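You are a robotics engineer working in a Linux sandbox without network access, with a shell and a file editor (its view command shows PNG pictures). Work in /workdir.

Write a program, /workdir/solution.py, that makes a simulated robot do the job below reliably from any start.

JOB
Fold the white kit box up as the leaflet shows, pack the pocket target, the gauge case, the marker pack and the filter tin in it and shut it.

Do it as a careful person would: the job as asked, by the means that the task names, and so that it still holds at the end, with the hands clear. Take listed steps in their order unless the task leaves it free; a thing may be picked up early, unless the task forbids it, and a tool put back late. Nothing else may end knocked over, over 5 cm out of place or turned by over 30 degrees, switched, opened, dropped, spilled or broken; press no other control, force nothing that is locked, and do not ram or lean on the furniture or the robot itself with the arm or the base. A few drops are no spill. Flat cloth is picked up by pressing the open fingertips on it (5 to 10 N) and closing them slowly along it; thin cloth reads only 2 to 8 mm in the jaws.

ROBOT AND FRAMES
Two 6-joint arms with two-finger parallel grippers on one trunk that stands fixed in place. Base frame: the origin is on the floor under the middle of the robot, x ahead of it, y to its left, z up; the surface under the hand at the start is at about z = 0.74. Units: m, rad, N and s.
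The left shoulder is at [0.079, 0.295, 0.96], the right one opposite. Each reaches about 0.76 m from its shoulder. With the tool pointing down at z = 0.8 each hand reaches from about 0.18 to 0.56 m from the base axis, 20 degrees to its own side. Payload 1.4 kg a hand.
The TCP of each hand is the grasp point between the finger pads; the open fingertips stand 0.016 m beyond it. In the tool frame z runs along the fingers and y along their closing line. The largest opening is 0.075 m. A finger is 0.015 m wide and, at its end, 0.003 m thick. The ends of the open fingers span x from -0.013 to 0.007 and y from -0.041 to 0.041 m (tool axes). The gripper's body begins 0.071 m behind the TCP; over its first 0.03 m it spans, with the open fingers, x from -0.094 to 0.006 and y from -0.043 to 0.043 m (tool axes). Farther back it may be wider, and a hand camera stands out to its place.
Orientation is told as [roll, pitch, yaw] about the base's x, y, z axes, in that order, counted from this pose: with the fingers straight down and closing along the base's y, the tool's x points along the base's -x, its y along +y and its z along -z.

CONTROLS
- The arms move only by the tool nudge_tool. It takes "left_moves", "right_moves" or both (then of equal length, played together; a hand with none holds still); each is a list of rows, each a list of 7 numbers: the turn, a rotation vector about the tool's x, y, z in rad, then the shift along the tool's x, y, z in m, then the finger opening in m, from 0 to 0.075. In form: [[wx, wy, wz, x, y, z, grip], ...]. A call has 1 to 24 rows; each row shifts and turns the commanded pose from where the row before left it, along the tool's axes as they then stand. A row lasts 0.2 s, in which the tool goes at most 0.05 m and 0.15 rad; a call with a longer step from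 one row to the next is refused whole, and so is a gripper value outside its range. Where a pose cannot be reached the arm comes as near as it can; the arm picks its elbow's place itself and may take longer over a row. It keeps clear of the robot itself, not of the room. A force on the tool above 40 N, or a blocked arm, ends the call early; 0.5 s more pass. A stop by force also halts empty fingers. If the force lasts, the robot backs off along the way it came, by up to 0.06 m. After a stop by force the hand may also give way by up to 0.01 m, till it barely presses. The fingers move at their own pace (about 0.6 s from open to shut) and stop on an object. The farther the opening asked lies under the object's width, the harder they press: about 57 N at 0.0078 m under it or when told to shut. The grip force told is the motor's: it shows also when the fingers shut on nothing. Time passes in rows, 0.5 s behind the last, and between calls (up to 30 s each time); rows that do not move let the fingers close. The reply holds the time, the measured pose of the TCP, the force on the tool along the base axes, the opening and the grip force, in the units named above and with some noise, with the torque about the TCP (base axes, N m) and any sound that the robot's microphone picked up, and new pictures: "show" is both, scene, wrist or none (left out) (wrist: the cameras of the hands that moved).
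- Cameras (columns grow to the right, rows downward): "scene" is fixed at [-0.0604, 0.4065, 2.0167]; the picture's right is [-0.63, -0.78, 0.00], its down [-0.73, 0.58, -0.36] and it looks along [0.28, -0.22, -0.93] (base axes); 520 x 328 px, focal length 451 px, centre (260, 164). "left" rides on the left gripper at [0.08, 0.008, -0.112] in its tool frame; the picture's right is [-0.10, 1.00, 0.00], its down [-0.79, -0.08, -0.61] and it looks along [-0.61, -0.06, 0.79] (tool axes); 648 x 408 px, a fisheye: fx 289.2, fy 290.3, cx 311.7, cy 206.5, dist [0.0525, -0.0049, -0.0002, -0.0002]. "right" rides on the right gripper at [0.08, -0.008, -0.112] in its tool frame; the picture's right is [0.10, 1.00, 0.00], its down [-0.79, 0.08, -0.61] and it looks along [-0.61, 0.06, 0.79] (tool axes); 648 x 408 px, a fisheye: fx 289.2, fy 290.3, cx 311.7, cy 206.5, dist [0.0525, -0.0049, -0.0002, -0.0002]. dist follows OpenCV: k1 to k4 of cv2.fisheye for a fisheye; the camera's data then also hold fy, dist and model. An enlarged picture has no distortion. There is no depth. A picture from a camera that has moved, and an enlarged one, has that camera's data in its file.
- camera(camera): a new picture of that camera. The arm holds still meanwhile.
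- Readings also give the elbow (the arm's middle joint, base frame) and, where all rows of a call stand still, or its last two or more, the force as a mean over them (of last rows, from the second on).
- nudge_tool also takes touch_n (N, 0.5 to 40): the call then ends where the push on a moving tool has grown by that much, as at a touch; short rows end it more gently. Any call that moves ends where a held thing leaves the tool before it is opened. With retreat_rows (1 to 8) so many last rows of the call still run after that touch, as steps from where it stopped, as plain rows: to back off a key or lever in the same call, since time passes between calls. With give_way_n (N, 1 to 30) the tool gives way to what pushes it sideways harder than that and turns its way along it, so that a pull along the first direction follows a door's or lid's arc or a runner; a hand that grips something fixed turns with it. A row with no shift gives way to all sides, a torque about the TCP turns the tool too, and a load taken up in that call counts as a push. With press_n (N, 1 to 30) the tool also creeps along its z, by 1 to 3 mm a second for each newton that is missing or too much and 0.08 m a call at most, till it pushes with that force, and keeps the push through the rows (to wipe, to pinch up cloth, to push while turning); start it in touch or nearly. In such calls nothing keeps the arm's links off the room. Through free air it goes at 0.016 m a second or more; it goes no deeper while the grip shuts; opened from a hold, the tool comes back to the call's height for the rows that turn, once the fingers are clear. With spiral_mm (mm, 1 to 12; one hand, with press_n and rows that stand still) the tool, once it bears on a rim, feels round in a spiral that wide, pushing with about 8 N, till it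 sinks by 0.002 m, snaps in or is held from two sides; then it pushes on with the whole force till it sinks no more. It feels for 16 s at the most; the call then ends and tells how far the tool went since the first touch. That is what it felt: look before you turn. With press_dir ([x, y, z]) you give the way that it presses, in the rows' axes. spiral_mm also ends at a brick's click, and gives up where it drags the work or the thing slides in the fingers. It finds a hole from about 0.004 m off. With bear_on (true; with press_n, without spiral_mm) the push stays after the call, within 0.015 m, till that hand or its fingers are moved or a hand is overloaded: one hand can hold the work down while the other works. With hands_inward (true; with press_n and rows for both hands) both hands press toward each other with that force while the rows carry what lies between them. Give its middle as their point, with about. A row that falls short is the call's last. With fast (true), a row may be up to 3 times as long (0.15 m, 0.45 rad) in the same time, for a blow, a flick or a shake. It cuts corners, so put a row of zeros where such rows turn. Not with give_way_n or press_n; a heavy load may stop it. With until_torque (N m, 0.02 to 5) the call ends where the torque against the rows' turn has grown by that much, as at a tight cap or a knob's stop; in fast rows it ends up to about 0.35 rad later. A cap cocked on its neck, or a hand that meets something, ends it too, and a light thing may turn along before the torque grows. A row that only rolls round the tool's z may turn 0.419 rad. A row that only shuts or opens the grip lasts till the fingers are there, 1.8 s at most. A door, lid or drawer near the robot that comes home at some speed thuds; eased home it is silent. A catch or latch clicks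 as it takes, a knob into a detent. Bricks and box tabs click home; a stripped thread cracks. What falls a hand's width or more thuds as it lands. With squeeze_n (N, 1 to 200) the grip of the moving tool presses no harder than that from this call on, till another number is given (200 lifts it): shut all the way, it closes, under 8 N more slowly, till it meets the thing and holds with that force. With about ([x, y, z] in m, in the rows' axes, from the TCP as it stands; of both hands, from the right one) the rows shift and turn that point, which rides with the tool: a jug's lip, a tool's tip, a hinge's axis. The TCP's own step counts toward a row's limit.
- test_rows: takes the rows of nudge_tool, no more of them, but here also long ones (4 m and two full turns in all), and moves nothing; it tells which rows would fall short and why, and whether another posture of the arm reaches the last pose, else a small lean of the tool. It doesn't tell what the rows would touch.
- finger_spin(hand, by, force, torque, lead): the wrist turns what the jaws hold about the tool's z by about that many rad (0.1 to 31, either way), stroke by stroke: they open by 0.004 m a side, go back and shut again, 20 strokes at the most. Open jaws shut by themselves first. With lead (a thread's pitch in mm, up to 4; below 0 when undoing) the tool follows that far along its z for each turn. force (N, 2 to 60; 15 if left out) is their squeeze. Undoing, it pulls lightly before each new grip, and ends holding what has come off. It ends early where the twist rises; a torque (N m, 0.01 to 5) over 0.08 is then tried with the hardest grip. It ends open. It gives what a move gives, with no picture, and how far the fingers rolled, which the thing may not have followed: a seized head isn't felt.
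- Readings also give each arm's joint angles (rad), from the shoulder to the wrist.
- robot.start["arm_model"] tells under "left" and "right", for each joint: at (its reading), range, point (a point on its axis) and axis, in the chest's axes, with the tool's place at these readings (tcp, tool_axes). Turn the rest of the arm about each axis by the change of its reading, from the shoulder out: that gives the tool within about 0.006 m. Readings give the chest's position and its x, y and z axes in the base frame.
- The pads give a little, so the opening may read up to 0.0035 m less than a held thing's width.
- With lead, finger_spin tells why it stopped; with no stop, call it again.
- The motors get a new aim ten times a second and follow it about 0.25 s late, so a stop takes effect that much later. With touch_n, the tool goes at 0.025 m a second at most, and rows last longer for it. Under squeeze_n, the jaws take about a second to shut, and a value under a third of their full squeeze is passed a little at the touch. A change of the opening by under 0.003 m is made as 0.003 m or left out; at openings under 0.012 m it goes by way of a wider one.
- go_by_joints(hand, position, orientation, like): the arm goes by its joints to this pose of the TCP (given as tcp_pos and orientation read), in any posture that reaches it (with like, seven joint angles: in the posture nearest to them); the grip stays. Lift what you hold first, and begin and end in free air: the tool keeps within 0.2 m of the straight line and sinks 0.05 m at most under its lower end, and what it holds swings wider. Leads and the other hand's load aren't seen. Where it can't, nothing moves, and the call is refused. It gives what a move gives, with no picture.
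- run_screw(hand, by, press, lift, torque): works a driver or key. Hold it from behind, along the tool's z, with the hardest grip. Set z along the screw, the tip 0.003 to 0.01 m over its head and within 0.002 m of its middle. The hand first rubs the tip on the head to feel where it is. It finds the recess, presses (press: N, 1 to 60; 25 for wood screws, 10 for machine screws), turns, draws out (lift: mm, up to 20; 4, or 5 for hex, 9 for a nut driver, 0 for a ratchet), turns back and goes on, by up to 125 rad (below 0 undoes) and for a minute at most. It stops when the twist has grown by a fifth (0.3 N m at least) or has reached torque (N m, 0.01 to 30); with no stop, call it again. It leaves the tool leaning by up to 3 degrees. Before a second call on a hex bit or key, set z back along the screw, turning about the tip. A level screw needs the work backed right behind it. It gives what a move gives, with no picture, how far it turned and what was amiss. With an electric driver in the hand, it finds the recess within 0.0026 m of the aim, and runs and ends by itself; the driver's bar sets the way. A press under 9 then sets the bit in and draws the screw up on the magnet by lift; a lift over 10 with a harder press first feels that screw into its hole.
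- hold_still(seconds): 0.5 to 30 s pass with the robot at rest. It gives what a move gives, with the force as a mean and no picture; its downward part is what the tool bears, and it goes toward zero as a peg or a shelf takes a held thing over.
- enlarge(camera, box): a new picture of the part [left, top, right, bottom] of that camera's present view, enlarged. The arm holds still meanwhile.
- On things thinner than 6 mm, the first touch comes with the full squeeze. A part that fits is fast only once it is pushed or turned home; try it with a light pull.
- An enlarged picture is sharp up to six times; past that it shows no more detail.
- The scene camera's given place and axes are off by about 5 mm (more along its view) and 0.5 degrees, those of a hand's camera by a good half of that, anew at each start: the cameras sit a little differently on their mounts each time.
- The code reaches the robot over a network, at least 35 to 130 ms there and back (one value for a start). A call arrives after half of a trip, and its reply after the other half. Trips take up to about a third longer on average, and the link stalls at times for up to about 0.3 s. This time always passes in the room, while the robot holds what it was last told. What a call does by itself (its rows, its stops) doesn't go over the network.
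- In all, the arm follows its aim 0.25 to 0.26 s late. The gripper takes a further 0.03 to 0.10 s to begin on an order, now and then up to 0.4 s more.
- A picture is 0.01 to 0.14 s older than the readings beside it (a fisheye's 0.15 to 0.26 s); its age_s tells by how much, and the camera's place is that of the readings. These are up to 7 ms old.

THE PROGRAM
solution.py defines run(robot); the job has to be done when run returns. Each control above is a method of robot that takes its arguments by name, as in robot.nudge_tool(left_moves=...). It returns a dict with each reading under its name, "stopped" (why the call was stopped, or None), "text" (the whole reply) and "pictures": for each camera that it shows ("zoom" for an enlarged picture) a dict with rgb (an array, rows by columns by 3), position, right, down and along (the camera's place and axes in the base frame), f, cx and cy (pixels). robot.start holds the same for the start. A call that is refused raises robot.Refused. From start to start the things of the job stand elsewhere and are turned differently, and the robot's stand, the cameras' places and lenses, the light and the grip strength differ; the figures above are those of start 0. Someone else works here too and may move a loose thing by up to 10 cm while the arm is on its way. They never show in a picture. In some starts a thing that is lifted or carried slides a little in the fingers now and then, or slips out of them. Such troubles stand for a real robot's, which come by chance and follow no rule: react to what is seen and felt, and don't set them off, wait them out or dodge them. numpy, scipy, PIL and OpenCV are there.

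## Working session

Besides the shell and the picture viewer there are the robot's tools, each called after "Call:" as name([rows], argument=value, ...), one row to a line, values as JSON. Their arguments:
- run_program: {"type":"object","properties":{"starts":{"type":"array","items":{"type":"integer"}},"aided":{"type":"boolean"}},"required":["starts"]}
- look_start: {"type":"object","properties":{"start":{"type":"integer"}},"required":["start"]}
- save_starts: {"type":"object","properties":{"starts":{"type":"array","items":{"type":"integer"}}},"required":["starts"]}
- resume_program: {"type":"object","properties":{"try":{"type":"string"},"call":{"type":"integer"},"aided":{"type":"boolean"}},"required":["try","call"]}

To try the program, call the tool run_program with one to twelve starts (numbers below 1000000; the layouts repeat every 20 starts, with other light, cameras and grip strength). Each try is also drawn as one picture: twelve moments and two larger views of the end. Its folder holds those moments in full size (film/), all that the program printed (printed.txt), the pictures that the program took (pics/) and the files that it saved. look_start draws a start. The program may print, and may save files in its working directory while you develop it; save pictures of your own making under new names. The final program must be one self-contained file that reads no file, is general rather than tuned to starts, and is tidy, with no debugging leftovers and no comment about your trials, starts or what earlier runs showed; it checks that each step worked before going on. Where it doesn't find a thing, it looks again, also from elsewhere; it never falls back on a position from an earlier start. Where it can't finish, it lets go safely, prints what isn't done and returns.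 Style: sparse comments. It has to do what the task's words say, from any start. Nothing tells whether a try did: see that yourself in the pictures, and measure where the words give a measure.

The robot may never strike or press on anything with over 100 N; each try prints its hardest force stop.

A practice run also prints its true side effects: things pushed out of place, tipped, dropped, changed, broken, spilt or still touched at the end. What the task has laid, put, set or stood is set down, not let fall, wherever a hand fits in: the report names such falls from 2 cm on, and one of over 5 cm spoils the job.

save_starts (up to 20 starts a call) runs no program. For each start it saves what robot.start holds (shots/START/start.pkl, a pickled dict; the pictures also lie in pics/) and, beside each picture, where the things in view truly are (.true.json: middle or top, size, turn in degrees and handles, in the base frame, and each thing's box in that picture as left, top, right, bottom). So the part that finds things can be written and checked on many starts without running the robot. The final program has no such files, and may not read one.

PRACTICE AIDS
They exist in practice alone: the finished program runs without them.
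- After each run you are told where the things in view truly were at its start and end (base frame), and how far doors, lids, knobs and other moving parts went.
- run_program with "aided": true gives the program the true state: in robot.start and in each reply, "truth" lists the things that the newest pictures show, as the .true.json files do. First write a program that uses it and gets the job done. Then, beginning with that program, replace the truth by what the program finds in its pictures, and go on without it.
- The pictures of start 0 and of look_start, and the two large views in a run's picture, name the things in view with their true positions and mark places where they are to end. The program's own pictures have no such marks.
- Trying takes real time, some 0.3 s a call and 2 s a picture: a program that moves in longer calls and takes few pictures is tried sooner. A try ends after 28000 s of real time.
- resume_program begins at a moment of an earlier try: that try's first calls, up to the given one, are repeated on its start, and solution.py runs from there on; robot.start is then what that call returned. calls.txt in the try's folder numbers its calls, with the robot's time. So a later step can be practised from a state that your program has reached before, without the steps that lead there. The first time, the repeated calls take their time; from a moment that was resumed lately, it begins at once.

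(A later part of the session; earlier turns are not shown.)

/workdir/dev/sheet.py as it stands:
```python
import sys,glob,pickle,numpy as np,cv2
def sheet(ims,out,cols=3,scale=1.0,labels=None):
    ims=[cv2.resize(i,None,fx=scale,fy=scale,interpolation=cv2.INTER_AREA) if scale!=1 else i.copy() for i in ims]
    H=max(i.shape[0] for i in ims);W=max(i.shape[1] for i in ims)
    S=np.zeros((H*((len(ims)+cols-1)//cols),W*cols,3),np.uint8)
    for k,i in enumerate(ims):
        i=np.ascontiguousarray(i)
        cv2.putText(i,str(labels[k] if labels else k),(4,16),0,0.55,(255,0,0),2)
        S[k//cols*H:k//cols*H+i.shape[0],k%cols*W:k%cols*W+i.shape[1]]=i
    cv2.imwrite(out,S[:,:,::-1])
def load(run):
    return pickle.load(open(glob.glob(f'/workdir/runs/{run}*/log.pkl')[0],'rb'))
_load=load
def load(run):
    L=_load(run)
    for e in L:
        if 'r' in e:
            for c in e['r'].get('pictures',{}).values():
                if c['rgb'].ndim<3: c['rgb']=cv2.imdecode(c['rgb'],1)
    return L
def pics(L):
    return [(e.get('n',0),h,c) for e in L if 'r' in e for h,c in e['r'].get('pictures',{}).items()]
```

```bash
cd /workdir/dev; cat arm.py move.py
```

```text
CAL_SIG=np.r_[[.05]*6,[.004,.006,.012,.02],[.003],[.003]*3,[.006]*3,[.012]*2,[.015,.015,.008]]
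LINK_MASS=np.array([1.4,1.0,.45,.4,.65])
class Arm:
    """One arm: its readings, its commanded pose, and a model of where the tool truly is."""
    def __init__(s,start,h):
        s.h=h; s.ch=Chain(start,h); s.cal=np.zeros(len(CAL_SIG))
        s.q=np.array(start[h+'_joint angles'])[J6]; s.way=0.
        s.read(start); s.cmd=read_pose(start,h); s.grip=start[h+'_opening']
        pc,Rc=cam_pose(start['pictures'][h]); p,R=s.cmd
        s.mount=(R.T@(pc-p),R.T@Rc)
    def read(s,r):
        if s.h+'_tcp_pos' not in r: return
        q=s.ch.ik(*read_pose(r,s.h),np.array(r[s.h+'_joint angles'])[J6])[0]
        s.way=float(np.clip(s.way+(q[0]-s.q[0])/0.01,-1,1)); s.q=q
        s.force=np.array(r[s.h+'_contact_force']); s.opening=r[s.h+'_opening']
    def load(s,q):
        p,R,P,A=s.ch.fk(q)
        com=np.vstack([(P[1:5]+P[2:6])/2,p+R@[-.044,0,-.1]])
        m=np.cumsum((com*LINK_MASS[:,None])[::-1],0)[::-1]-np.cumsum(LINK_MASS[::-1])[::-1,None]*P[1:]
        return -9.81*(A[1:5,0]*m[:4,1]-A[1:5,1]*m[:4,0])-[7.5,4.5,.6,0]
    def slip(s,q,cal,way=0.,load=None):
        d=cal[:6].copy(); d[1:5]+=cal[6:10]*(s.load(q) if load is None else load); d[0]+=cal[10]*way
        return d
    def true(s,q=None,cal=None,way=None,load=None):
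        q=s.q if q is None else q; cal=s.cal if cal is None else cal
        p,R,_,_=s.ch.fk(q+s.slip(q,cal,s.way if way is None else way,load))
        K=skew([cal[17],cal[18],0]); Q=np.eye(3)+K+K@K/2
        return s.ch.pt[0]+Q@(p-s.ch.pt[0])+cal[19:22],Q@R
    def camera(s,q=None,cal=None,way=None,load=None):
        cal=s.cal if cal is None else cal
        p,R=s.true(q,cal,way,load)
        return p+R@(s.mount[0]+cal[11:14]),R@rv(cal[14:17])@s.mount[1]
    def solve(s,p,R,q=None):
        """Joint readings at which the tool truly has this pose, and how far that falls short."""
        q=s.q if q is None else q
        Q=rv([-s.cal[17],-s.cal[18],0]); p=s.ch.pt[0]+Q@(p-s.ch.pt[0]-s.cal[19:22]); R=Q@R
        d=s.slip(q,s.cal)
        qt,e=s.ch.ik(p,R,q+d,free=True)
        q=qt-s.slip(qt-d,s.cal)
        return q,e+0.2*np.maximum(0,np.maximum(s.ch.lo+.03-q,q-s.ch.hi+.03)).sum()+0.2*max(0,0.42-q[2])
def calibrate(arms,shots,box):
    """Fit both arms' errors and the blank's pose to camera poses seen on the flat blank."""
    n=len(CAL_SIG); hs=list(arms)
    def res(x):
        out=[x[:2*n]]; b=np.r_[x[-3:-1],TABLE+HALF]; Rb=rv([0,0,x[-1]])
        for h,q,way,load,p,R,W in shots:
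            i=hs.index(h)*n
            pc,Rc=arms[h].camera(q,x[i:i+n]*CAL_SIG,way,load)
            out.append(W@np.r_[Rb.T@(pc-b)-p,vr(Rb.T@Rc@R.T)])
        return np.concatenate(out)
    x=np.r_[np.concatenate([arms[h].cal/CAL_SIG for h in hs]),box]
    f=least_squares(res,x,x_scale=np.r_[np.ones(2*n),.02,.02,.05],loss='soft_l1',f_scale=2,max_nfev=12)
    for i,h in enumerate(hs): arms[h].cal=f.x[i*n:i*n+n]*CAL_SIG
    return f.x[-3:],f.fun[2*n:].reshape(-1,6)
TIP=np.array([0,0,0.0143])
KP=np.array([80.,80,80,10,10,10])
ZERO=np.zeros(6)
def wrench(F): return np.r_[F,ZERO][:6]
class Fault(Exception):
    pass
def between(a,b,f):
    return a[0]+f*(b[0]-a[0]),rv(f*vr(b[1]@a[1].T))@a[1]
class Mover:
    def __init__(s,robot):
        s.robot=robot; s.arms={h:Arm(robot.start,h) for h in ('left','right')}
        for a in s.arms.values(): s.rebase(a)
    def rebase(s,a):
        a.goal=a.q.copy(); a.qc=a.q.copy(); a.lead=np.zeros(6); a.push=ZERO
    def call(s,name,**k):
        r=getattr(s.robot,name)(**k)
        for a in s.arms.values(): a.read(r)
        s.last=r
        return r
    def aim(s,h):
        p,R=s.arms[h].true(s.arms[h].goal,way=0.)
        return p+R@TIP,R
    def tip(s,h):
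        p,R=s.arms[h].true()
        return p+R@TIP,R
    def joints(s,h,poses,q=None):
        a=s.arms[h]; out=[]; q=a.q if q is None else q; worst=0
        for p,R in poses:
            q,e=a.solve(p-R@TIP,R,q); out.append(q); worst=max(worst,e)
        return out,worst
    def lag(s,a,q):
        load=np.abs(a.load(q)[:2]+[7.5,4.5])
        return np.r_[.0039,.0031+.00138*load[0],.0031+.00125*load[1],.0105,.009,.0075]
    def command(s,a,plan):
        """The commands that put the joints on a plan, ahead of their friction and give."""
        out=[]; q0=a.goal; lead=a.lead
        for q,g,F in plan:
            lead=np.clip(lead+(q-q0)/0.0007,-1,1); q0=q
            p,R,P,A=a.ch.fk(q)
            give=(np.cross(A,p+R@TIP-P)@F[:3]+A@F[3:])/KP
            give*=min(1,.1/max(np.linalg.norm(give@np.cross(A,p-P)),1e-9))
            out.append((np.clip(q+lead*s.lag(a,q)+give,a.ch.lo+.005,a.ch.hi-.005),q,lead,F,g))
        return out
    def play(s,plans,loose=False,**opt):
        """Run rows {hand: [(joints, grip, push)]}; with loose, go on where the fingers lose their hold."""
        n=max(len(v) for v in plans.values()); i=0
        cmds={h:s.command(s.arms[h],v+v[-1:]*(n-len(v))) for h,v in plans.items()}
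        while i<n:
            for h,a in s.arms.items():
                if h not in cmds and getattr(a,'lost',False) and np.any(a.push): cmds[h]=[(a.qc,a.goal,a.lead,a.push,a.grip)]*n
            rows={h:[] for h in cmds}; ends={}
            for h in cmds:
                a=s.arms[h]; p0,Ra=a.cmd
                for qc,*_,g in cmds[h][i:i+24]:
                    p,R=a.ch.fk(qc)[:2]; w=vr(Ra.T@R); d=Ra.T@(p-p0)
                    k=min(1,.148/max(np.linalg.norm(w),1e-9),.049/max(np.linalg.norm(d),1e-9))
                    p0,Ra=p0+Ra@d*k,Ra@rv(w*k); rows[h].append([float(v) for v in (*w*k,*d*k,g)])
                ends[h]=p0,Ra
            r=s.call('nudge_tool',**{h+'_moves':rows[h] for h in rows},**(opt if i+24>=n else {k:v for k,v in opt.items() if k!='show'}))
            why=r['stopped'] or next((t for t in r['text'].split('\n') if 'out of reach' in t),None)
            for h in rows:
                a=s.arms[h]; a.cmd=ends[h]; a.qc,a.goal,a.lead,a.push,a.grip=cmds[h][i:i+24][-1]
                if why and h in plans: s.rebase(a)
            for h,a in s.arms.items():
                if r['stopped'] or why and h in plans: a.cmd=read_pose(r,h); a.lost=True
            if not why: i+=24
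            elif loose and 'left the tool' in why: i+=max(1,int(re.search(r'row (\d+)',why)[1])-1); say('   loose',i,n)
            else: raise Fault(why)
    def plan(s,h,pts,step=0.02,turn=0.1,grip=None,push=None,rest=0):
        """Rows along straight lines of the fingertips through pts: (p, R[, grip[, push]])."""
        a=s.arms[h]; cur=s.aim(h); g0=a.grip if grip is None else grip; F0=a.push; poses=[]; more=[]
        for w in pts:
            g=w[2] if len(w)>2 else g0; F=wrench(w[3] if len(w)>3 else ZERO if push is None else push)
            n=int(max(np.linalg.norm(w[0]-cur[0])/step,np.linalg.norm(vr(w[1]@cur[1].T))/turn,np.linalg.norm((F-F0)[:3])/5)-1e-6)+1
            for f in np.arange(1,n+1)/n:
                poses.append(between(cur,w,f)); more.append((g0+f*(g-g0),F0+f*(F-F0)))
            cur=w; g0=g; F0=F
        qs,e=s.joints(h,poses,a.goal)
        if e>0.002: raise Fault(f'the {h} hand cannot reach {np.round(pts[-1][0],3)} ({e:.3f})')
        rows=[(q,*m) for q,m in zip(qs,more)]
        return rows+rows[-1:]*rest
    def line(s,h,pts,step=0.02,turn=0.1,grip=None,push=None,rest=0,**opt):
        return s.play({h:s.plan(h,pts,step,turn,grip,push,rest)},**opt)
    def swing(s,h,p,R,grip=None,rest=0,**opt):
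        """Go by the joints through free air."""
        a=s.arms[h]; q0=a.goal
        if getattr(a,'lost',False): s.resync(h)
        q1,e=s.reach(h,p,R)
        if e>0.002: raise Fault(f'the {h} hand cannot reach {np.round(p,3)} ({e:.3f})')
        path=[a.ch.fk(q0+f*(q1-q0))[:2] for f in np.linspace(0,1,9)]
        n=int(8*max(max(np.linalg.norm(u[0]-v[0])/0.04,np.linalg.norm(vr(u[1]@v[1].T))/0.135) for u,v in zip(path,path[1:])))+1
        rows=[(q0+f*(q1-q0),a.grip if grip is None else grip,ZERO) for f in np.arange(1,n+1)/n]
        s.play({h:rows+rows[-1:]*rest},**opt)
    def resync(s,h):
        """After a stop, give the arm a known commanded pose again."""
        a=s.arms[h]; p,R=a.cmd; before=a.q
        s.call('go_by_joints',hand=h,position=p.tolist(),orientation=Rot.from_matrix(R@R0).as_euler('xyz').tolist()); a.lost=False
        say('resync',h,(a.ch.fk(a.q)[0]-a.ch.fk(before)[0])/MM,(a.ch.fk(a.q)[0]-a.ch.fk(a.goal)[0])/MM)
    def reach(s,h,p,R):
        a=s.arms[h]; d=p-a.ch.pt[0]; az=np.arctan2(d[1],d[0])
        roll=np.arctan2(-R[1,0]+R[0,1]*-1,-R[0,0]+R[1,1])-az; roll=(roll+np.pi)%(2*np.pi)-np.pi
        q=np.array([az*a.ch.ax[0,2],.6,1.7,.7,1.57,np.clip(roll*(1 if h=='left' else -1),-2,2)])
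        return a.solve(p-R@TIP,R,q)
    def felt(s,h):
        """The push of the tip, from how far the joints stand off their command."""
        a=s.arms[h]; p,R,P,A=a.ch.fk(a.q); lag=s.lag(a,a.q)
        J=np.cross(A,p+R@TIP-P)/(KP*lag)[:,None]
        return np.linalg.lstsq(J,(a.qc-a.q)/lag-a.lead,rcond=None)[0]
```

```bash
cd /workdir/dev; cat job.py
```

```text
def unit(v): return np.asarray(v,float)/np.linalg.norm(v)
def tool(z,cam):
    """Tool axes with the fingers along z and the camera's side toward cam."""
    z=unit(z); x=unit(cam-z*(z@cam))
    return np.array([x,np.cross(z,x),z]).T
class Crease:
    def __init__(s,o,ax,out,up): s.o,s.ax,s.out,s.up=o,ax,out,up
    def way(s,deg): return s.out*np.cos(np.radians(deg))+s.up*np.sin(np.radians(deg))
class Job(Mover):
    def RB(s): return rv([0,0,s.box[2]])
    def W(s,X,Y,Z=0.): return np.r_[s.box[:2],TABLE]+s.RB()@np.array([X,Y,Z])*MM
    def B(s,p): return s.RB().T@(p-np.r_[s.box[:2],TABLE])/MM
    def D(s,X,Y,Z=0.): return s.RB()@np.array([X,Y,Z],float)
    def crease(s,name,at):
        """The crease of a panel, seen from the point on it beside the flat blank's point `at`."""
        par,pt,ax,_=PANELS[name] if name!='roll' else ('front',(0,-139.),(-1,0),0); R,t=frames(s.ang)[par]; ax=np.r_[ax,0.]; pt=np.r_[pt,0.]
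        o=pt+ax*((np.r_[at,0.]-pt)@ax); Rb=s.RB()
        c=Crease(s.W(0,0,1.5)+Rb@(t+R@o*MM),Rb@R@ax,Rb@R@np.cross(UP,ax),Rb@R@UP); c.r=np.linalg.norm(np.r_[at,0.]-o)*MM
        return c
    def upright(s,h,pts,spin=0.,least=0.):
        """The steepest tool, leaning toward its own arm, that reaches all these points."""
        d=np.mean(pts,0)-s.arms[h].ch.pt[0]
        for tilt in np.arange(least,56,5.):
            R=rz(np.degrees(np.arctan2(d[1],d[0])))@ry(-tilt)@rz(spin)@R0
            if all(s.reach(h,p+.03*unit(d*[1,1,0])+UP*.03,R)[1]<.001 for p in pts): return R
        raise Fault(f'the {h} hand cannot reach {np.round(pts[0],3)}')
    def rise(s,h,z=.11):
        p,R=s.tip(h)[0],s.aim(h)[1]; a=s.arms[h]
        if a.grip<a.opening-.002: s.line(h,[(p,R,.075,a.push/2)],grip=.075,rest=2)
        if np.any(a.push): s.line(h,[(p,R,a.grip,UP*min(0,a.push[2])/2)])
        back=-R[:,2]/max(.5,-R[2,2])*max(0,TABLE+z-p[2])
        s.line(h,[(p+UP*.012,R),(p+back+UP*.012,R)],step=.03)
    def press(s,h,p,R,force):
        s.swing(h,p+UP*.09,R,grip=0)
        p=p+UP*.006*np.hypot(*R[:2,2])
        s.line(h,[(p+UP*.004,R),(p,R,0,-UP*3),(p,R,0,force)],step=.015)
    def park(s,h):
        s.swing(h,np.r_[.28,-.25,.92] if h=='right' else np.r_[.3,.46,.92],R0)
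    def lever(s,h,name,at,cam,last=48.,inset=.011,squeeze=15.,press=20.,assist=4.,parts=1):
        """Stand one fingertip inside a crease, push the other against the flap's edge and tip the hand over."""
        c=s.crease(name,at); a=s.arms[h]; first=max(0.,s.ang.get(name,0.)); inset=min(inset,.069-c.r)
        edge=lambda t:c.o+c.r*c.way(t)-HALF*c.way(t+90)
        A=c.o-c.out*inset+UP*HALF; e=(edge(first)-A)@c.way(90-np.degrees(2*HALF/(c.r+inset)))
        def pose(t,more,V,P=0.,dz=0.):
            E=edge(t)-A; L=np.linalg.norm(E)
            phi=np.degrees(np.arctan2(E@UP,E@c.out)-np.arcsin(e/L)); d=np.sqrt(L*L-e*e)
            mid=A+c.way(phi)*(d+max(0,more))/2+UP*dz; F=-UP*V-c.out*P
            M=np.cross(A-mid,F)*min(1,.8+(t-first)/15)+c.ax*.3*min(1,(t-first)/19)
            return mid,tool(-c.way(phi+90),cam),float(np.clip(d+more,0,.075)),np.r_[F,M]
        last=s.most(h,lambda t:pose(t+6,0,0),30,last)
        s.swing(h,*pose(first,0,0,dz=.07)[:2],grip=pose(first,.006,0)[2])
        s.line(h,[pose(first,.006,0,dz=.004)],rest=1,squeeze_n=squeeze)
        s.line(h,[pose(first,.006,2)]*2+[pose(first,.006,press),pose(first,.006,press,assist)],rest=1)
        p,R,g,F=pose(first,0,press,assist); s.line(h,[(p,R,0.,F)],grip=0,rest=4); o0=a.opening
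        for ts in np.array_split(np.linspace(first,last,9)[1:],parts):
            s.line(h,[pose(t,-1,press,assist) for t in ts],turn=.13)
            say('lever',name,first,last,'open',o0/MM,g/MM,a.opening/MM,pose(ts[-1],0,0)[2]/MM,s.last[h+'_grasp_force'],a.force,ang(s))
        p,R,g,F=pose(last,0,press/2)
        s.line(h,[(p,R,a.grip,F),(p,R,.075,-UP*2)],rest=1,squeeze_n=200)
        s.line(h,[(p-R[:,2]*.02+UP*.01,R),(p+UP*.07,tool(-UP,cam))],step=.03)
    def erect(s,h,name,at,cam,depth=.016,tilt=25.):
        """Close the fingers over a half-raised flap, rising with its edge till it stands between them."""
        c=s.crease(name,at); a=s.arms[h]; first=min(80,s.ang[name])
        edge=lambda deg:c.o+c.r*c.way(deg)-HALF*c.way(deg+90)
        top=90-s.most(h,lambda t:(edge(first)+c.way(85-t)*.05,tool(-c.way(85-t),cam)),0,min(tilt,max(0,55-first)))
        e0=min(depth,((edge(first)-c.o)@UP-.0035*np.cos(np.radians(top)))/np.sin(np.radians(top)))
        def pose(deg,hand,more=0.,V=3.,off=0.,dz=0.):
            t=np.radians(hand-deg); z=-c.way(hand); y=c.way(hand-90); f=min(1,(deg-first)/30)
            e=e0+f*(depth-e0); d=e*np.tan(t)+.003/np.cos(t); g=float(np.clip(d+more,0,.075))
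            return edge(deg)+z*(e-dz)+c.out*off-y*max(g,d)/2,tool(z,cam),g,np.r_[-UP*V,c.ax*.3*min(1,(deg-first)/max(20,first))]
        w=pose(first,top,.02,0,.008,.06); s.swing(h,*w[:2],grip=w[2])
        s.line(h,[pose(first,top,.02,0,.008,.002)],rest=1,squeeze_n=200); stf(s,h,f'at {top}')
        s.line(h,[pose(first,top,.01,2,.003),pose(first,top,-.003,3),pose(first+3,top,-.006,3)],rest=3,loose=True); stf(s,h,f'in {a.opening:.4f} {s.last[h+"_grasp_force"]}')
        s.line(h,[pose(t,top,-.007) for t in np.linspace(first+3,top,9)[1:]]+[pose(t,t,-.004) for t in np.linspace(top,90,4)[1:]],rest=2,loose=True); stf(s,h,f'up {a.opening:.4f}')
        return c,(s.tip(h)[0]-c.o)@UP
    def most(s,h,pose,lo,hi):
        """The largest value up to hi at which pose(value) is in reach."""
        return next((t for t in np.arange(hi,lo,-3.) if s.reach(h,*pose(t)[:2])[1]<.0005),lo)
    def take(s,h,name,at,cam):
        c,r=s.erect(h,name,at,cam,.014); d=(s.tip(h)[0]-c.o)@c.out
        s.box[:2]+=c.out[:2]*d; s.ang[name]=90.
        return max(r,c.r-.017)
    def slide(s,h,to):
        p,R=s.aim(h); b=np.r_[s.box[:2],TABLE]; b1=np.r_[to[:2],TABLE]; turn=(to[2]-s.box[2]+np.pi)%(2*np.pi)-np.pi
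        Q=lambda f:rv(UP*turn*f); M=s.arms[h].push[3:]*.7
        s.line(h,[(b+f*(b1-b)+Q(f)@(p-b),Q(f)@R,0.,np.r_[0,0,0,Q(f)@M]) for f in np.linspace(0,1,9)[1:]],step=.02,turn=.07,rest=1)
        s.box=np.array(to,float)
    def let_go(s,h):
        p,R=s.aim(h); s.line(h,[(p,R,.05)],grip=.05,rest=1); s.line(h,[(p+UP*.05,R)]); stf(s,h,'off')
    def overfold(s,h,name,at,cam,r,last):
        c=s.crease(name,at)
        P=lambda deg,M=.3:(c.o+c.way(deg)*r,tool(-c.way(deg),cam),0.,np.r_[-UP*3,c.ax*M])
        last=s.most(h,lambda t:P(t+6),90,last)
        s.line(h,[P(t) for t in np.linspace(90,last,7)[1:]],step=.006,turn=.1,rest=3); stf(s,h,f'turned {r:.4f} {last}')
        s.line(h,[P(t,.3*(t-80)/(last-80)) for t in np.linspace(last,90,5)[1:]],turn=.13)
    def ear(s,h,name,last=150.,far=.039,depth=.014,wait=0):
        """Take an ear by its faces and swing it in about its crease."""
        sg=1 if name[-1]=='R' else -1; end=-1 if name[0]=='f' else 1; side='side'+name[-1]; a=s.arms[h]
        turn=sg*end; corner=s.W(sg*91.5,end*83.2,1.5); first=s.ang.get(name,0.)
        def pose(deg,wall,grip,M=0.,dz=0.):
            lean=lambda t,d:rv(s.D(0,-sg)*np.radians(t-90))@rz(turn*d); Q=lean(wall,deg); R=lean(stand,max(deg,least))@tool(-UP,s.D(0,-turn))
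            top=corner+Q@(s.D(0,end)*far+UP*.0456); foot=top-Q@UP*depth/np.sin(np.radians(wall+90-stand))
            mid=(top+R[:,2]*depth+foot)/2
            return mid-R[:,2]*dz,R,grip,np.r_[0,0,0,UP*turn*M]
        wall=s.ang[side]
        for stand,least in [(u,v) for v in (0,15,30) for u in np.linspace(min(wall,90),90,4)]:
            if s.reach(h,*pose(first,wall,0,dz=.06)[:2])[1]<.0005 and s.reach(h,*pose(first,wall,0)[:2])[1]<.0005: break
        s.swing(h,*pose(first,wall,0,dz=.06)[:2],grip=.045)
        s.line(h,[pose(first,wall,.045)],rest=1); stf(s,h,f'at {least}')
        mid=max(first,least)+5
        s.line(h,[pose(first,wall,.025),pose(mid+10,wall,.02),pose(mid+3,(wall+stand)/2,.008),pose(mid,stand,0.,dz=.001)],step=.008,rest=2,loose=True); stf(s,h,f'in {a.opening:.4f} {bx(s)}')
        s.line(h,[pose(t,stand,0.,.08,.001) for t in np.linspace(mid,last,16)[1:]],turn=.14,rest=3); stf(s,h,f'turned {bx(s)}')
        if wait: s.call('hold_still',seconds=wait)
        s.line(h,[pose(t,stand,0.,dz=.001) for t in np.linspace(last,last*.55,6)[1:]],turn=.14)
        p,R=s.aim(h); s.line(h,[(p,R,.03)],grip=.03,rest=1); s.line(h,[(p-R[:,2]*.05,R)]); stf(s,h,f'off {bx(s)}')
    def hold(s,h,X,Y,force=9.,spin=0.):
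        p=s.W(X,Y,3); R=s.upright(h,[p],spin,least=25); s.press(h,p,R,-UP*force)
    def on(s,name,X,Y,Z=0.,**ang):
        """A point of a panel and the panel's axes, at these crease angles."""
        R,t=frames({**s.ang,**ang})[name]
        return s.W(0,0,1.5)+s.RB()@(t+R@np.array([X,Y,Z])*MM),s.RB()@R
    def raise_front(s,h,X=15.):
        cam=s.D(1,0); c,r=s.erect(h,'roll',(X,-187.1),cam,.014); Y=-139-max(r,c.r-.017)/MM; ax=s.D(-1,0)
        def pose(f,total,H,V,M):
            p,R=s.on('inner',X,Y,front=f,top=(total-f)/2,inner=(total-f)/2)
            return p,tool(R[:,1],cam),0.,np.r_[s.D(0,H,-V),ax*M]
        for w in ((0,100,5,2,.35),(15,115,7,2,.35),(35,132,7,2,.3),(60,145,6,2,.1),(88,146,6,2,0)):
            s.line(h,[pose(*w)],step=.006,rest=8*(w[0]>80)); stf(s,h,f'front {w[0]} {bx(s)}')
        s.line(h,[pose(70,125,3,1,0),pose(50,95,0,0,0)],step=.008); s.let_go(h)
    def roll_in(s,h,X=0.,r=38.):
        """Push the inner wall over and down with one fingertip, then clamp the double wall."""
        cam=s.D(1,0); a=s.arms[h]; f0,i0=s.ang['front'],s.ang['roll']
        def pose(f,total,tilt,grip,H,V,gap=0.):
            top=np.interp(total,(50,130,180),(0,15,90)); p,_=s.on('inner',X,-141.5-r,-3.5-gap,front=f,top=top,inner=total-top)
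            z=s.D(0,np.sin(np.radians(tilt)),-np.cos(np.radians(tilt))); y=s.D(0,np.cos(np.radians(tilt)),np.sin(np.radians(tilt)))
            F=s.D(0,H,-V)
            return p-y*grip/2,tool(z,cam),grip,np.r_[F,np.cross(y*grip/2,F)]
        p,R,g,_=pose(f0,i0,20,.05,0,0,10); s.swing(h,p+UP*.04,R,grip=g)
        s.line(h,[(p,R)],rest=1); stf(s,h,'at')
        for w in ((f0+8,i0+8,20,.05,1.5,1),(70,i0+12,20,.05,2,3),(86,i0+22,20,.05,1,6),(88,90,15,.05,-1,9),(88,110,10,.05,-2.5,11),(88,130,5,.045,-4,11),(88,145,0,.04,-5,9)):
            s.line(h,[pose(*w)],step=.006,rest=1); stf(s,h,f'roll {w[:2]}',(0,1,0))
        R=tool(-UP,cam); s.save('down')
        for g,Z,V in ((.03,26,8),(.022,25,6),(.014,24,6),(0.,23,6)):
            s.line(h,[(s.W(X,-83.2,Z),R,g,-UP*V)],step=.003,rest=3,loose=True); stf(s,h,f'clamp {a.opening:.4f} {s.last[h+"_grasp_force"]} {"click" in s.last["text"]} {bx(s)}')
    def flatten(s,h,name,at,cam,r,turn=122.,last=152.,heavy=20.,parts=1):
        """Turn the pinched flap over by the wrist, then roll onto the outer fingertip and press it down."""
        c=s.crease(name,at); a=s.arms[h]; e=c.r-r
        def pose(deg,hand,F=ZERO[:3],M=0.,more=-.01):
            t=np.radians(deg-hand); d=e*np.sin(t)+.003*np.cos(t); y=-c.way(hand+90)*d/2
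            return c.o+r*c.way(deg)-HALF*c.way(deg+90)-y,tool(-c.way(hand),cam),max(0,d+more),np.r_[F,c.ax*M+np.cross(y,F)]
        turn=s.most(h,lambda t:pose(t+5,t+5),100,turn)
        push=lambda deg,N:c.way(deg+90)*N-c.way(deg)*N*np.interp(deg,(115,150),(.6,.4))
        s.line(h,[pose(t,t,push(t,8*f),.3*(1-f)) for f in np.linspace(0,1,5)[1:] for t in [90+f*(turn-90)]],step=.006,rest=1); stf(s,h,f'turned {r:.4f} {turn} {bx(s)}')
        way=lambda f:pose(turn+(last-turn)*min(1,f*1.4),turn+(100-turn)*f**1.5,push(turn+(last-turn)*min(1,f*1.4),9+(heavy-9)*f*f),0,-.003+.012*f)
        for fs in np.array_split(np.linspace(0,1,9)[1:],parts):
            s.line(h,[way(f) for f in fs],step=.005,rest=2); stf(s,h,f'flat {fs[-1]:.2f} {a.opening:.4f} {s.last[h+"_grasp_force"]} {bx(s)}')
        s.call('hold_still',seconds=8); stf(s,h,'held')
        s.line(h,[pose(t,95,push(t,N),0,m) for t,N,m in ((last-10,8,.01),(120,3,.02),(95,0,.03))],step=.008)
        p,R=s.aim(h); s.line(h,[(p+UP*.04,R)]); stf(s,h,'off')
    def crush(s,h,name,at,cam,loads=(20,26,30,30,30),last=156):
        """Set the fingertips on a standing flap's edge, draw it over and press it down."""
        c=s.crease(name,at); R=tool(-UP,cam); a=s.arms[h]; first=s.ang[name]
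        def pose(deg,V,dz=0.,k=1.):
            t=np.radians(deg); E=c.o+c.r*c.way(deg)+UP*(HALF*abs(np.cos(t))+dz)+c.out*.001*np.clip((deg-90)/60,0,1)
            M=min(.3,.005*(deg-first))*k; H=np.clip((M+V*c.r*np.cos(t))/(c.r*np.sin(t)),0,.6*V)
            return E,R,0.,-UP*V-c.out*H
        s.swing(h,*pose(first,0,.04)[:2],grip=0.)
        s.line(h,[pose(first,0,.004)],rest=1); stf(s,h,'at')
        s.line(h,[pose(first,2),pose(first+3,5)],rest=1); stf(s,h,'on')
        s.line(h,[pose(t,np.interp(t,(90,120,140),(6,8,12))) for t in np.linspace(first+3,140,9)[1:]],step=.005,rest=2); stf(s,h,f'over {bx(s)}')
        for V in loads:
            deg=np.degrees(np.arctan2((s.tip(h)[0]-c.o)@UP-HALF,0)) if 0 else 180-np.degrees(np.arcsin(((s.tip(h)[0]-c.o)@UP-.0013)/c.r))
            if deg>last: break
            s.line(h,[pose(deg+1,V)],step=.005,rest=10); stf(s,h,f'V {V} {deg:.0f} {a.force}')
        s.line(h,[pose(t,V,k=k) for t,V,k in ((deg,12,1),(140,7,.7),(120,5,.4),(100,3,.1),(92,0,0))],step=.006)
        p,R=s.aim(h); s.line(h,[(p+UP*.04,R)]); stf(s,h,f'off {bx(s)}')
    def grab(s,h,X,Y,cam,Z=28.):
        R=tool(-UP,cam); p=s.W(X,Y,Z)
        s.swing(h,p+UP*.06,R,grip=.04); s.line(h,[(p,R)],rest=1); s.line(h,[(p,R,0.)],grip=0,rest=3)
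    def carry(s,h,path):
        """Take the pinched box along poses (x, y, yaw, lift)."""
        p,R=s.aim(h); p=s.RB().T@(p-s.W(0,0)); R=s.RB().T@R; pts=[]; a=np.r_[s.box,0.]
        for b in path:
            for f in np.linspace(0,1,int(abs(b[2]-a[2])/.1)+2)[1:]:
                x,y,yaw,z=a+f*(np.array(b)-a); Q=rv(UP*yaw); pts.append((np.r_[x,y,TABLE+z]+Q@p,Q@R,0.))
            a=np.array(b)
        s.line(h,pts,step=.02,turn=.11,rest=2); s.box=a[:3]
```

```bash
cd /workdir/dev; cat dbg.py e3.py y9.py mk.py last.sh dry.py
```

```text
import pickle
LOG=[]
class Spy:
    def __init__(s,robot):
        s._r=robot; s.start=robot.start; s.Refused=robot.Refused; s.n=0; s.job=None
        LOG.append(dict(tag='start',r=robot.start))
    def __getattr__(s,name):
        def f(**k):
            r=getattr(s._r,name)(**k); s.n+=1
            LOG.append(dict(tag=name,k=k,r=r,n=s.n))
            return r
        return f
def note(tag,**k):
    LOG.append(dict(tag='note',what=tag,**k))
def say(*a):
    t=' '.join(str(np.round(x,1)) if isinstance(x,(np.ndarray,float)) else str(x) for x in a)
    LOG.append(dict(tag='say',t=t))
def dump():
    for e in LOG:
        if 'r' in e:
            e['r']=dict(e['r']); e['r']['pictures']={h:{**c,'rgb':cv2.imencode('.jpg',c['rgb'],[cv2.IMWRITE_JPEG_QUALITY,97])[1]} for h,c in e['r'].get('pictures',{}).items()}
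    pickle.dump(LOG,open('log.pkl','wb'))
    open('say.txt','w').write('\n'.join(e['t'] for e in LOG if e['tag']=='say')+'\n')
SHORT={'right side':'sideR','left side':'sideL','right front ear':'fearR','left front ear':'fearL','right back ear':'bearR','left back ear':'bearL','front wall':'front','wall top':'top','inner wall':'inner','back wall':'back','lid':'lid','lid flap':'flap','right lid wing':'wingR','left lid wing':'wingL'}
def true_angles(r):
    return {SHORT[t['name'][14:]]:t['now'] for t in r.get('truth',[]) if t['name'][14:] in SHORT and 'now' in t}
def true_box(r):
    b=[t for t in r.get('truth',[]) if t['name']=='white kit box']
    return (b[0]['centre'],b[0]['yaw'],b[0]['tilt']) if b else None
def ang(s): return ' '.join(f'{k}={v:.1f}' for k,v in true_angles(s.last).items() if abs(v-s.shown.get(k,0))>.7 and not s.shown.__setitem__(k,v))
def bx(s):
    b=true_box(s.last); return '' if b is None else f'box {b[0]} {b[1]} {b[2]}'
def stf(s,h,tag='',w=None):
    t,R=s.tip(h); c,Rc=s.aim(h); a=s.arms[h]; o=oc=np.zeros(3)
    if w is not None: sg=np.sign((s.RB()@w)@R[:,1]); o=R[:,1]*sg*a.opening/2; oc=Rc[:,1]*sg*a.opening/2
    I=lambda v:'['+' '.join(f'{x:.0f}' for x in v)+']'
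    say(tag,'tip',I(s.B(t+o)),'aim',I(s.B(c+oc)),'F',I(s.RB().T@s.felt(h)),'rot',I(np.degrees(s.RB().T@vr(R@Rc.T))),ang(s),(s.last['stopped'] or '')[:60],'SHORT'*('out of reach' in s.last['text']))
class Exp(Job):
    def shot(s,h,wide):
        a=s.arms[h]; c=s.last['pictures'][h]; pc,Rc=a.camera(); Rb=s.RB(); b=np.r_[s.box[:2],TABLE+HALF]
        f=track(View(c),Rb.T@(pc-b),Rb.T@Rc,np.diag([.02**2]*3+[.06**2]*3),{},{},(40,40,25,15,8,4,3) if wide else (15,8,4,3))
        if f is None or f['good']<80: say('no fit'); return
        s.shots.append((h,a.q,a.way,a.load(a.q),f['p'],f['R'],np.linalg.inv(np.linalg.cholesky(f['cov']+np.diag([.0005**2]*3+[.0015**2]*3)))))
        s.box,_=calibrate(s.arms,s.shots,s.box)
    def calib(s):
        b=true_box(s.robot.start); s.box=np.r_[b[0][:2],np.radians(b[1]%360)]; s.shots=[]; b0=s.box.copy(); s.ang={}; s.shown={}
        for h,other in (('left','right'),('right','left')):
            a=s.arms[h]; o=s.arms[other]
            s.swing(other,np.r_[.3,o.ch.pt[0,1]*1.4,.95],R0)
            for k,(X,Y,Z,pit,rol,spin) in enumerate([(0,-30,130,0,0,0),(60,-60,60,0,0,-80),(-60,-20,60,-20,0,-70),(60,-100,70,0,20,80),(-40,-110,60,-15,-20,70),(0,60,70,-30,0,0),(-40,-120,60,-10,15,0)]):
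                if h=='right': Y+=170+max(0,s.box[1]-.17)*800
                p=s.W(X,Y,Z); d=p-a.ch.pt[0]
                R=rz(np.degrees(np.arctan2(d[1],d[0])))@ry(pit)@rx(rol)@rz(spin)@R0
                if s.reach(h,p,R)[1]>.002: say('skip',h,k); continue
                s.swing(h,p,R,grip=.075*(k%2==0),rest=1,show='wrist'); s.shot(h,k<2)
            p,R=s.tip(h); s.line(h,[(p+UP*.08,R)])
        s.boff=s.box-b0; say('boff',s.boff*1e3)
    def look(s):
        b=true_box(s.last)
        if b: s.box=np.r_[b[0][:2],np.radians(b[1]%360)]+s.boff
        s.ang.update(true_angles(s.last)); s.ang['roll']=s.ang.get('top',0)+s.ang.get('inner',0)
    def peek(s,size=0.2,at=(0,0,30)):
        c=s.scene; pc,Rc=cam_pose(c); d=Rc.T@(s.W(*at)-pc); u,v=project(c,d); w=size*c['f']/d[2]
        r=s.call('enlarge',camera='scene',box=[int(max(0,u-w)),int(max(0,v-w*.63)),int(min(520,u+w)),int(min(328,v+w*.63))])
    def save(s,name):
        d={k:v for k,v in s.__dict__.items() if k not in('robot','last','arms')}
        d['arms']={h:{k:v for k,v in a.__dict__.items() if k!='ch'} for h,a in s.arms.items()}
        d['chs']={h:a.ch.__dict__ for h,a in s.arms.items()}; d['n']=s.robot.n
        pickle.dump(d,open(f'state_{name}.pkl','wb')); say('saved',name,'at call',s.robot.n)
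def run(robot):
    import base64,traceback
    np.set_printoptions(suppress=True)
    spy=Spy(robot)
    if STATE:
        d=pickle.loads(base64.b64decode(STATE)); s=Exp.__new__(Exp); s.robot=spy; s.last=robot.start; spy.n=d.pop('n'); arms=d.pop('arms'); chs=d.pop('chs'); s.__dict__.update(d); s.arms={}
        for h in arms:
            a=s.arms[h]=Arm.__new__(Arm); a.__dict__.update(arms[h]); a.ch=Chain.__new__(Chain); a.ch.__dict__.update(chs[h]); a.push=wrench(a.push)
    else:
        s=Exp(spy); s.scene={k:v for k,v in robot.start['pictures']['scene'].items() if k!='rgb'}
    try:
        if not STATE: s.calib(); s.save('cal')
        main(s)
    except Exception: say(traceback.format_exc()[-500:])
    dump()
def main(s):
    h='left'; s.call('camera',camera='scene'); s.look()
    s.grab(h,91.5,45,s.D(0,1)); P=np.pi
    c=lambda x,y,yaw,z=.015:(x-.118*-np.sin(yaw),y-.118*np.cos(yaw),yaw,z)
    s.carry(h,[(*s.box,.015),c(.37,.38,P)]+[c(.37-.04*np.sin(t),.38,t) for t in np.linspace(P,0,9)[1:]]+[(.38,.07,0,.015),(.38,.07,0,0)])
    s.let_go(h); s.call('camera',camera='scene'); s.look(); say(bx(s)); s.save('turned')
    G=(('wingR',(126.4,230),s.D(0,1)),('wingL',(-126.4,230),s.D(0,1)),('flap',(0,335.8),s.D(-1,0)))
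    for name,at,cam in G:
        s.call('camera',camera='scene'); s.look()
        for k in range(3):
            if s.ang.get(name,0)>16: break
            s.lever(h,name,at,cam,parts=2); s.look(); say('  ',s.ang[name],bx(s))
    s.save('lev')
    for g in G[:2]:
        s.call('camera',camera='scene'); s.look()
        r=s.take(h,*g); s.flatten(h,*g,r,heavy=10,parts=2); s.look(); say('  ',s.ang[g[0]],bx(s))
    s.save('wings')
    s.swing(h,np.r_[.25,.62,.95],R0); s.peek(.3,(0,100,0))
import sys,glob,base64
parts=['head','kin','model','track','arm','move','job','dbg','e3',sys.argv[1]]
st=''
if len(sys.argv)>2: st=base64.b64encode(open(glob.glob(f'/workdir/runs/{sys.argv[2]}*/state_{sys.argv[3]}.pkl')[0],'rb').read()).decode()
open('/workdir/solution.py','w').write('\n'.join(open(f'/workdir/dev/{p}.py').read() for p in parts)+f'\nSTATE={st!r}\n')
#!/bin/bash
date +%T; d=$(ls -d /workdir/runs/* | tail -1); cat $d/say.txt; cd /workdir/dev; python3 show.py - "${1:-n>0}" ${2:-0.6} ${3:-5} 2>&1 | tail -1
import sys,os,pickle,numpy as np,runpy,json,glob
os.chdir('/tmp')
G={}; exec(compile(open('/workdir/solution.py').read(),'solution.py','exec'),G)
n=int(sys.argv[1])%20 if len(sys.argv)>1 else 12
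start=pickle.load(open(f'/workdir/shots/{n}/start.pkl','rb'))
class Mock:
    class Refused(Exception):pass
    def __init__(s): s.start=start
    def __getattr__(s,n): return lambda **k:dict(stopped=None,text='every row is in reach',pictures=start['pictures'])
orig=G['Mover'].play
def play(s,plans,**k):
    r=orig(s,plans,**k)
    for a in s.arms.values(): a.q=a.goal.copy(); a.opening=max(a.grip,.002); a.force=np.zeros(3); s.last.update({a.h+'_grasp_force':0})
    return r
G['Mover'].play=play
G['Exp'].look=lambda s,*a,**k:None
def calib(s):
    b=[t for f in glob.glob(f'/workdir/shots/{n}/pics/*.true.json') for t in json.load(open(f))['things'] if t['name']=='white kit box'][0]
    s.box=np.r_[b['centre'][:2],np.radians(b['yaw']%360)]; s.ang={}; s.shown={}; s.boff=np.zeros(3)
G['Exp'].calib=calib
G['run'](Mock())
t=open('/tmp/say.txt').read()
print(t[-600:] if 'Error' in t or 'Fault' in t else 'dry ok')
```

```bash
cd /workdir/dev; cat track.py show.py lib.py py txt.py; ls ../runs | tail -5; cat ../runs/074_start13/say.txt | tail -40; ls ../runs/074_start13
```

```text
HINGES=NAMES[1:]
def _below(n,h):
    return n is not None and (n==h or _below(PANELS[n][0],h))
MOVES=np.array([[_below(n,h) for h in HINGES] for n in NAMES])
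def hidden(F,eye,P,own,far=1.0,skip=()):
    """Whether a panel cuts the lines from the eye through the points P, before `far` times their length."""
    out=np.zeros(len(P),bool)
    for k,n in enumerate(NAMES):
        if n in skip: continue
        R,t=F[n]; e=(eye-t)@R; Q=(P-t)@R
        dz=e[2]-Q[:,2]; s=(e[2]-np.sign(e[2])*HALF)/np.where(np.abs(dz)<1e-9,1e-9,dz)
        m=(s>0)&(s<far)&(own!=k)
        if m.any(): out[m]|=inside(POLY[n],e[:2]+s[m,None]*(Q[m,:2]-e[:2]))
    return out
class View:
    def __init__(s,c):
        s.c={k:v for k,v in c.items() if k!='rgb'}
        rgb=cv2.GaussianBlur(c['rgb'].astype('f4'),(0,0),0.8)
        s.red=rgb[...,0]; s.white=np.percentile(s.red,90)
        dark=(rgb[...,1]<0.36*s.white).astype('u1')
        s.dark=cv2.dilate(cv2.morphologyEx(dark,cv2.MORPH_OPEN,np.ones((11,11))),np.ones((5,5)))
def model_edges(ang,eye):
    F=frames(ang); k=EDGES[:,0].astype(int)
    R=np.array([F[n][0] for n in NAMES]); t=np.array([F[n][1] for n in NAMES])
    face=np.sign(((eye-t)*R[:,:,2]).sum(1))
    P=t[k]+np.einsum('nij,nj->ni',R[k],np.c_[EDGES[:,1:3],face[k]*HALF])
    T=np.einsum('nij,nj->ni',R[k][:,:,:2],EDGES[:,3:5])
    N=np.einsum('nij,nj->ni',R[k][:,:,:2],np.c_[EDGES[:,4],-EDGES[:,3]])
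    V=eye-P; V/=np.linalg.norm(V,axis=1)[:,None]
    ok=(EDGES[:,5]<0)&(np.abs((V*R[k][:,:,2]).sum(1))>0.15)&~hidden(F,eye,P,k,0.995)
    on_card=hidden(F,eye,P+N*MM,k,9.)
    ok&=~on_card|((V*N).sum(1)>0.15)
    return F,P[ok],T[ok],N[ok],k[ok]
def track(view,p,R,cov,ang,sig,ranges):
    """Fit the camera's pose in the box frame, and the creases named in sig, to the card's edges."""
    c=view.c; H,W=view.red.shape; free=list(sig); ang=dict(ang); col=[HINGES.index(n) for n in free]
    prior=np.zeros((6+len(free),)*2); prior[:6,:6]=np.linalg.inv(cov)
    prior[6:,6:]=np.diag([np.radians(sig[n])**-2 for n in free])
    x=np.zeros(len(prior)); out=None
    for rg in ranges:
        F,P,T,N,k=model_edges(ang,p)
        uv=project(c,(P-p)@R)
        ok=(uv[:,0]>3)&(uv[:,0]<W-4)&(uv[:,1]>3)&(uv[:,1]<H-4)
        P,T,N,k,uv=P[ok],T[ok],N[ok],k[ok],uv[ok]
        if len(P)<12: return None
        G=np.stack([project(c,(P+d*1e-5-p)@R)-uv for d in np.eye(3)],-1)/1e-5
        t=np.einsum('nij,nj->ni',G,T); n=np.c_[t[:,1],-t[:,0]]; n/=np.linalg.norm(n,axis=1)[:,None]+1e-12
        n*=np.sign((np.einsum('nij,nj->ni',G,N)*n).sum(1))[:,None]
        s=np.arange(-rg-2,rg+2.01,.5); Q=uv[:,None]+s[None,:,None]*n[:,None]
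        I=map_coordinates(view.red,[Q[...,1],Q[...,0]],order=1,mode='nearest')
        D=map_coordinates(view.dark,[Q[...,1],Q[...,0]],order=0,mode='nearest')
        g=(I[:,:-4]-I[:,4:])*(D[:,2:-2]==0); s=s[2:-2]
        j=np.argmax(g*np.exp(-.5*(s/rg)**2),1).clip(1,len(s)-2); i=np.arange(len(j))
        a,b,d=g[i,j-1],g[i,j],g[i,j+1]
        off=s[j]+.25*np.clip((a-d)/np.minimum(a-2*b+d,-1e-6),-1,1)+.37
        seen=D[:,D.shape[1]//2]==0
        ok=(b>0.1*view.white)&(a>0)&(d>0)
        if ok.sum()<12: return None
        g=np.einsum('ni,nij->nj',n,G)
        J=[-g,-np.cross(P-p,g)]
        for h,m in zip(free,col):
            par,pt,ax,_=PANELS[h]; Rp,tp=F[par]
            J.append(((np.cross(Rp@[ax[0],ax[1],0],P-tp-Rp@[pt[0]*MM,pt[1]*MM,0])*g).sum(1)*MOVES[k,m])[:,None])
        J=np.hstack(J); dx=np.zeros(len(x)); sg=max(rg/5,.6)
        for _ in range(5):
            r=off-J@dx; w=ok/(1+(r/sg)**2)**(1 if rg>5 else 2)/sg**2/3
            A=J.T@(J*w[:,None]); dx=np.linalg.solve(A+prior,J.T@(w*off)-prior@x)
        x+=dx; p=p+dx[:3]; R=rv(dx[3:6])@R
        for h,d in zip(free,dx[6:]): ang[h]=ang.get(h,0.)+np.degrees(d)
        good=ok&(np.abs(off-J@dx)<1.2)
        post=np.linalg.inv(A+prior)
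        out=dict(p=p,R=R,ang=ang,cov=post[:6,:6],sig=dict(zip(free,np.degrees(np.sqrt(np.diag(post)[6:])))),
                 good=int(good.sum()),seen=int(seen.sum()),
                 hits={n:(int(good[k==i].sum()),int(seen[k==i].sum())) for i,n in enumerate(NAMES)})
    return out
import sys,glob
from sheet import *
run=sys.argv[1] if len(sys.argv)>1 and sys.argv[1]!='-' else sorted(glob.glob('/workdir/runs/*'))[-1].split('/')[-1]
P=pics(load(run))
if len(sys.argv)>2 and sys.argv[2]!='-': P=[p for p in P if eval(sys.argv[2],dict(n=p[0],h=p[1]))]
sc=float(sys.argv[3]) if len(sys.argv)>3 else 0.75
cols=int(sys.argv[4]) if len(sys.argv)>4 else 4
sheet([cv2.resize(c['rgb'],(int(520*sc),int(328*sc)),interpolation=cv2.INTER_AREA) for n,h,c in P],'/workdir/pics/a.png',cols,1,[f'{n}{h[0]}' for n,h,c in P])
from sheet import *
for f in ('head','kin','model','track','arm'): exec(open(f'/workdir/dev/{f}.py').read())
np.set_printoptions(suppress=True,linewidth=200,precision=2)
#!/bin/bash
cd /workdir/dev; PYTHONPATH=/workdir/dev:$PYTHONPATH exec python3 "$@"
from lib import *
import sys
L=load(sys.argv[1] if sys.argv[1]!='-' else sorted(glob.glob('/workdir/runs/*'))[-1].split('/')[-1])
keys=('time_s','left_','right_','chest','left joints','right joints','truth','pic')
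for e in L:
    if 'r' in e and e.get('n') and (len(sys.argv)<3 or eval(sys.argv[2],dict(n=e['n']))):
        t=[l for l in e['r']['text'].split('\n') if not l.startswith(keys)]
        if t: print(e['n'],' | '.join(t)[:400])
070_start13
071_start13
072_start13
073_start13
074_start13
lever wingR 0.3 48.0 open 46.0 50.5 6.8 46.9 0.0 [2.9 0.6 4.9] 
   5.3 box [0.378, 0.073, 0.742] 0.0 0
lever wingR 5.3 48.0 open 45.0 50.2 44.5 49.0 10.0 [ 4.5  0.3 18.8] wingR=21.0
lever wingR 5.3 48.0 open 45.0 50.2 30.9 46.7 0.1 [3.1 0.4 9.4] wingR=9.7
   9.7 box [0.377, 0.072, 0.742] 1.0 0
lever wingR 9.7 48.0 open 47.1 49.8 46.0 48.5 10.6 [ 5.8 -1.2 17.6] wingR=28.2
lever wingR 9.7 48.0 open 47.1 49.8 36.4 46.4 15.1 [ 5.3 -0.3 10.4] wingR=32.6
   10.4 box [0.37, 0.071, 0.742] 1.0 0
lever wingL 0.3 48.0 open 36.9 50.5 13.5 49.4 0.1 [-2.6 -0.8 14.7] wingR=10.4
lever wingL 0.3 48.0 open 36.9 50.5 0.0 46.9 41.1 [-6.3  0.9 14.6] 
   0.1 box [0.37, 0.071, 0.742] 1.0 0
lever wingL 0.1 48.0 open 50.7 50.5 49.1 49.4 12.0 [-5.4 -1.1 18.7] wingL=25.0
lever wingL 0.1 48.0 open 50.7 50.5 37.7 46.9 0.1 [-4.   0.1 16.1] wingL=18.6
   18.5 box [0.371, 0.07, 0.742] 1.0 0
lever flap 0.7 48.0 open 49.1 49.2 47.3 48.1 10.7 [ 2.   4.1 18.5] flap=23.4
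lever flap 0.7 48.0 open 49.1 49.2 39.8 45.6 3.8 [-2.5  3.8 20.9] flap=41.7
   10.0 box [0.371, 0.058, 0.741] 1.0 0
lever flap 10.0 48.0 open 48.1 48.5 41.3 47.2 9.5 [ 1.2  4.  18.5] flap=28.5 bearR=77.8 bearL=78.0
lever flap 10.0 48.0 open 48.1 48.5 35.9 45.1 15.2 [-0.1  2.5 18.2] flap=42.7
   26.0 box [0.367, 0.055, 0.741] 0.0 0
saved lev at call 284
at 83.0 tip [110 230 5] aim [110 230 7] F [0 0 -2] rot [-0 0 0] wingR=11.7 flap=26.0  
in 0.0203 6.0 tip [114 230 8] aim [112 230 5] F [0 0 -6] rot [-0 -0 0] wingR=17.7  
up 0.0065 tip [104 230 30] aim [87 230 27] F [-1 0 -3] rot [-0 -4 0] wingR=60.9  
turned 0.0288 122.0 box [0.366, 0.055, 0.742] -1.0 0 tip [50 232 27] aim [72 230 26] F [8 3 -22] rot [1 4 1] wingR=118.6  
flat 0.50 0.0130 24.5 box [0.366, 0.055, 0.742] -1.0 0 tip [40 231 8] aim [61 230 18] F [1 1 -14] rot [1 5 1] wingR=153.1  
flat 1.00 0.0211 10.4 box [0.366, 0.055, 0.742] -1.0 0 tip [39 230 4] aim [57 230 15] F [-1 -0 -8] rot [-0 4 0] wingR=168.5  
held tip [39 230 4] aim [57 230 15] F [-1 -0 -9] rot [-0 4 0]   
off tip [85 228 69] aim [84 230 70] F [0 0 0] rot [-1 0 -0] wingR=97.4  
   97.4 box [0.367, 0.055, 0.742] -1.0 0
at 71.0 tip [-112 230 10] aim [-112 230 11] F [-1 -0 2] rot [-0 -0 -0]   
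in 0.0135 12.7 tip [-116 230 6] aim [-112 230 7] F [2 1 -8] rot [0 1 -0] wingL=15.3  
up 0.0065 tip [-102 230 29] aim [-87 230 27] F [1 1 -7] rot [0 3 -1] wingL=58.9  
turned 0.0271 122.0 box [0.37, 0.054, 0.742] -2.0 0 tip [-49 229 29] aim [-73 230 24] F [-0 1 -15] rot [-0 -5 -2] wingL=118.4  
flat 0.50 0.0125 0.0 box [0.37, 0.054, 0.742] -2.0 0 tip [-32 227 6] aim [-62 230 17] F [0 -1 -5] rot [-1 -7 -1] wingL=170.4  
flat 1.00 0.0213 0.1 box [0.37, 0.054, 0.742] -2.0 0 tip [-34 228 8] aim [-58 230 15] F [-1 -1 -3] rot [-1 -5 -1] wingL=167.2  
held tip [-34 228 8] aim [-58 230 15] F [-1 -1 -3] rot [-1 -5 -1]   
off tip [-86 230 67] aim [-85 230 68] F [0 -0 1] rot [-0 0 0] wingL=93.5  
   93.5 box [0.368, 0.055, 0.741] -1.0 0
saved wings at call 306
calls.txt
film
film.png
log.pkl
pics
printed.txt
say.txt
solution.py
state_lev.pkl
state_turned.pkl
state_wings.pkl
```

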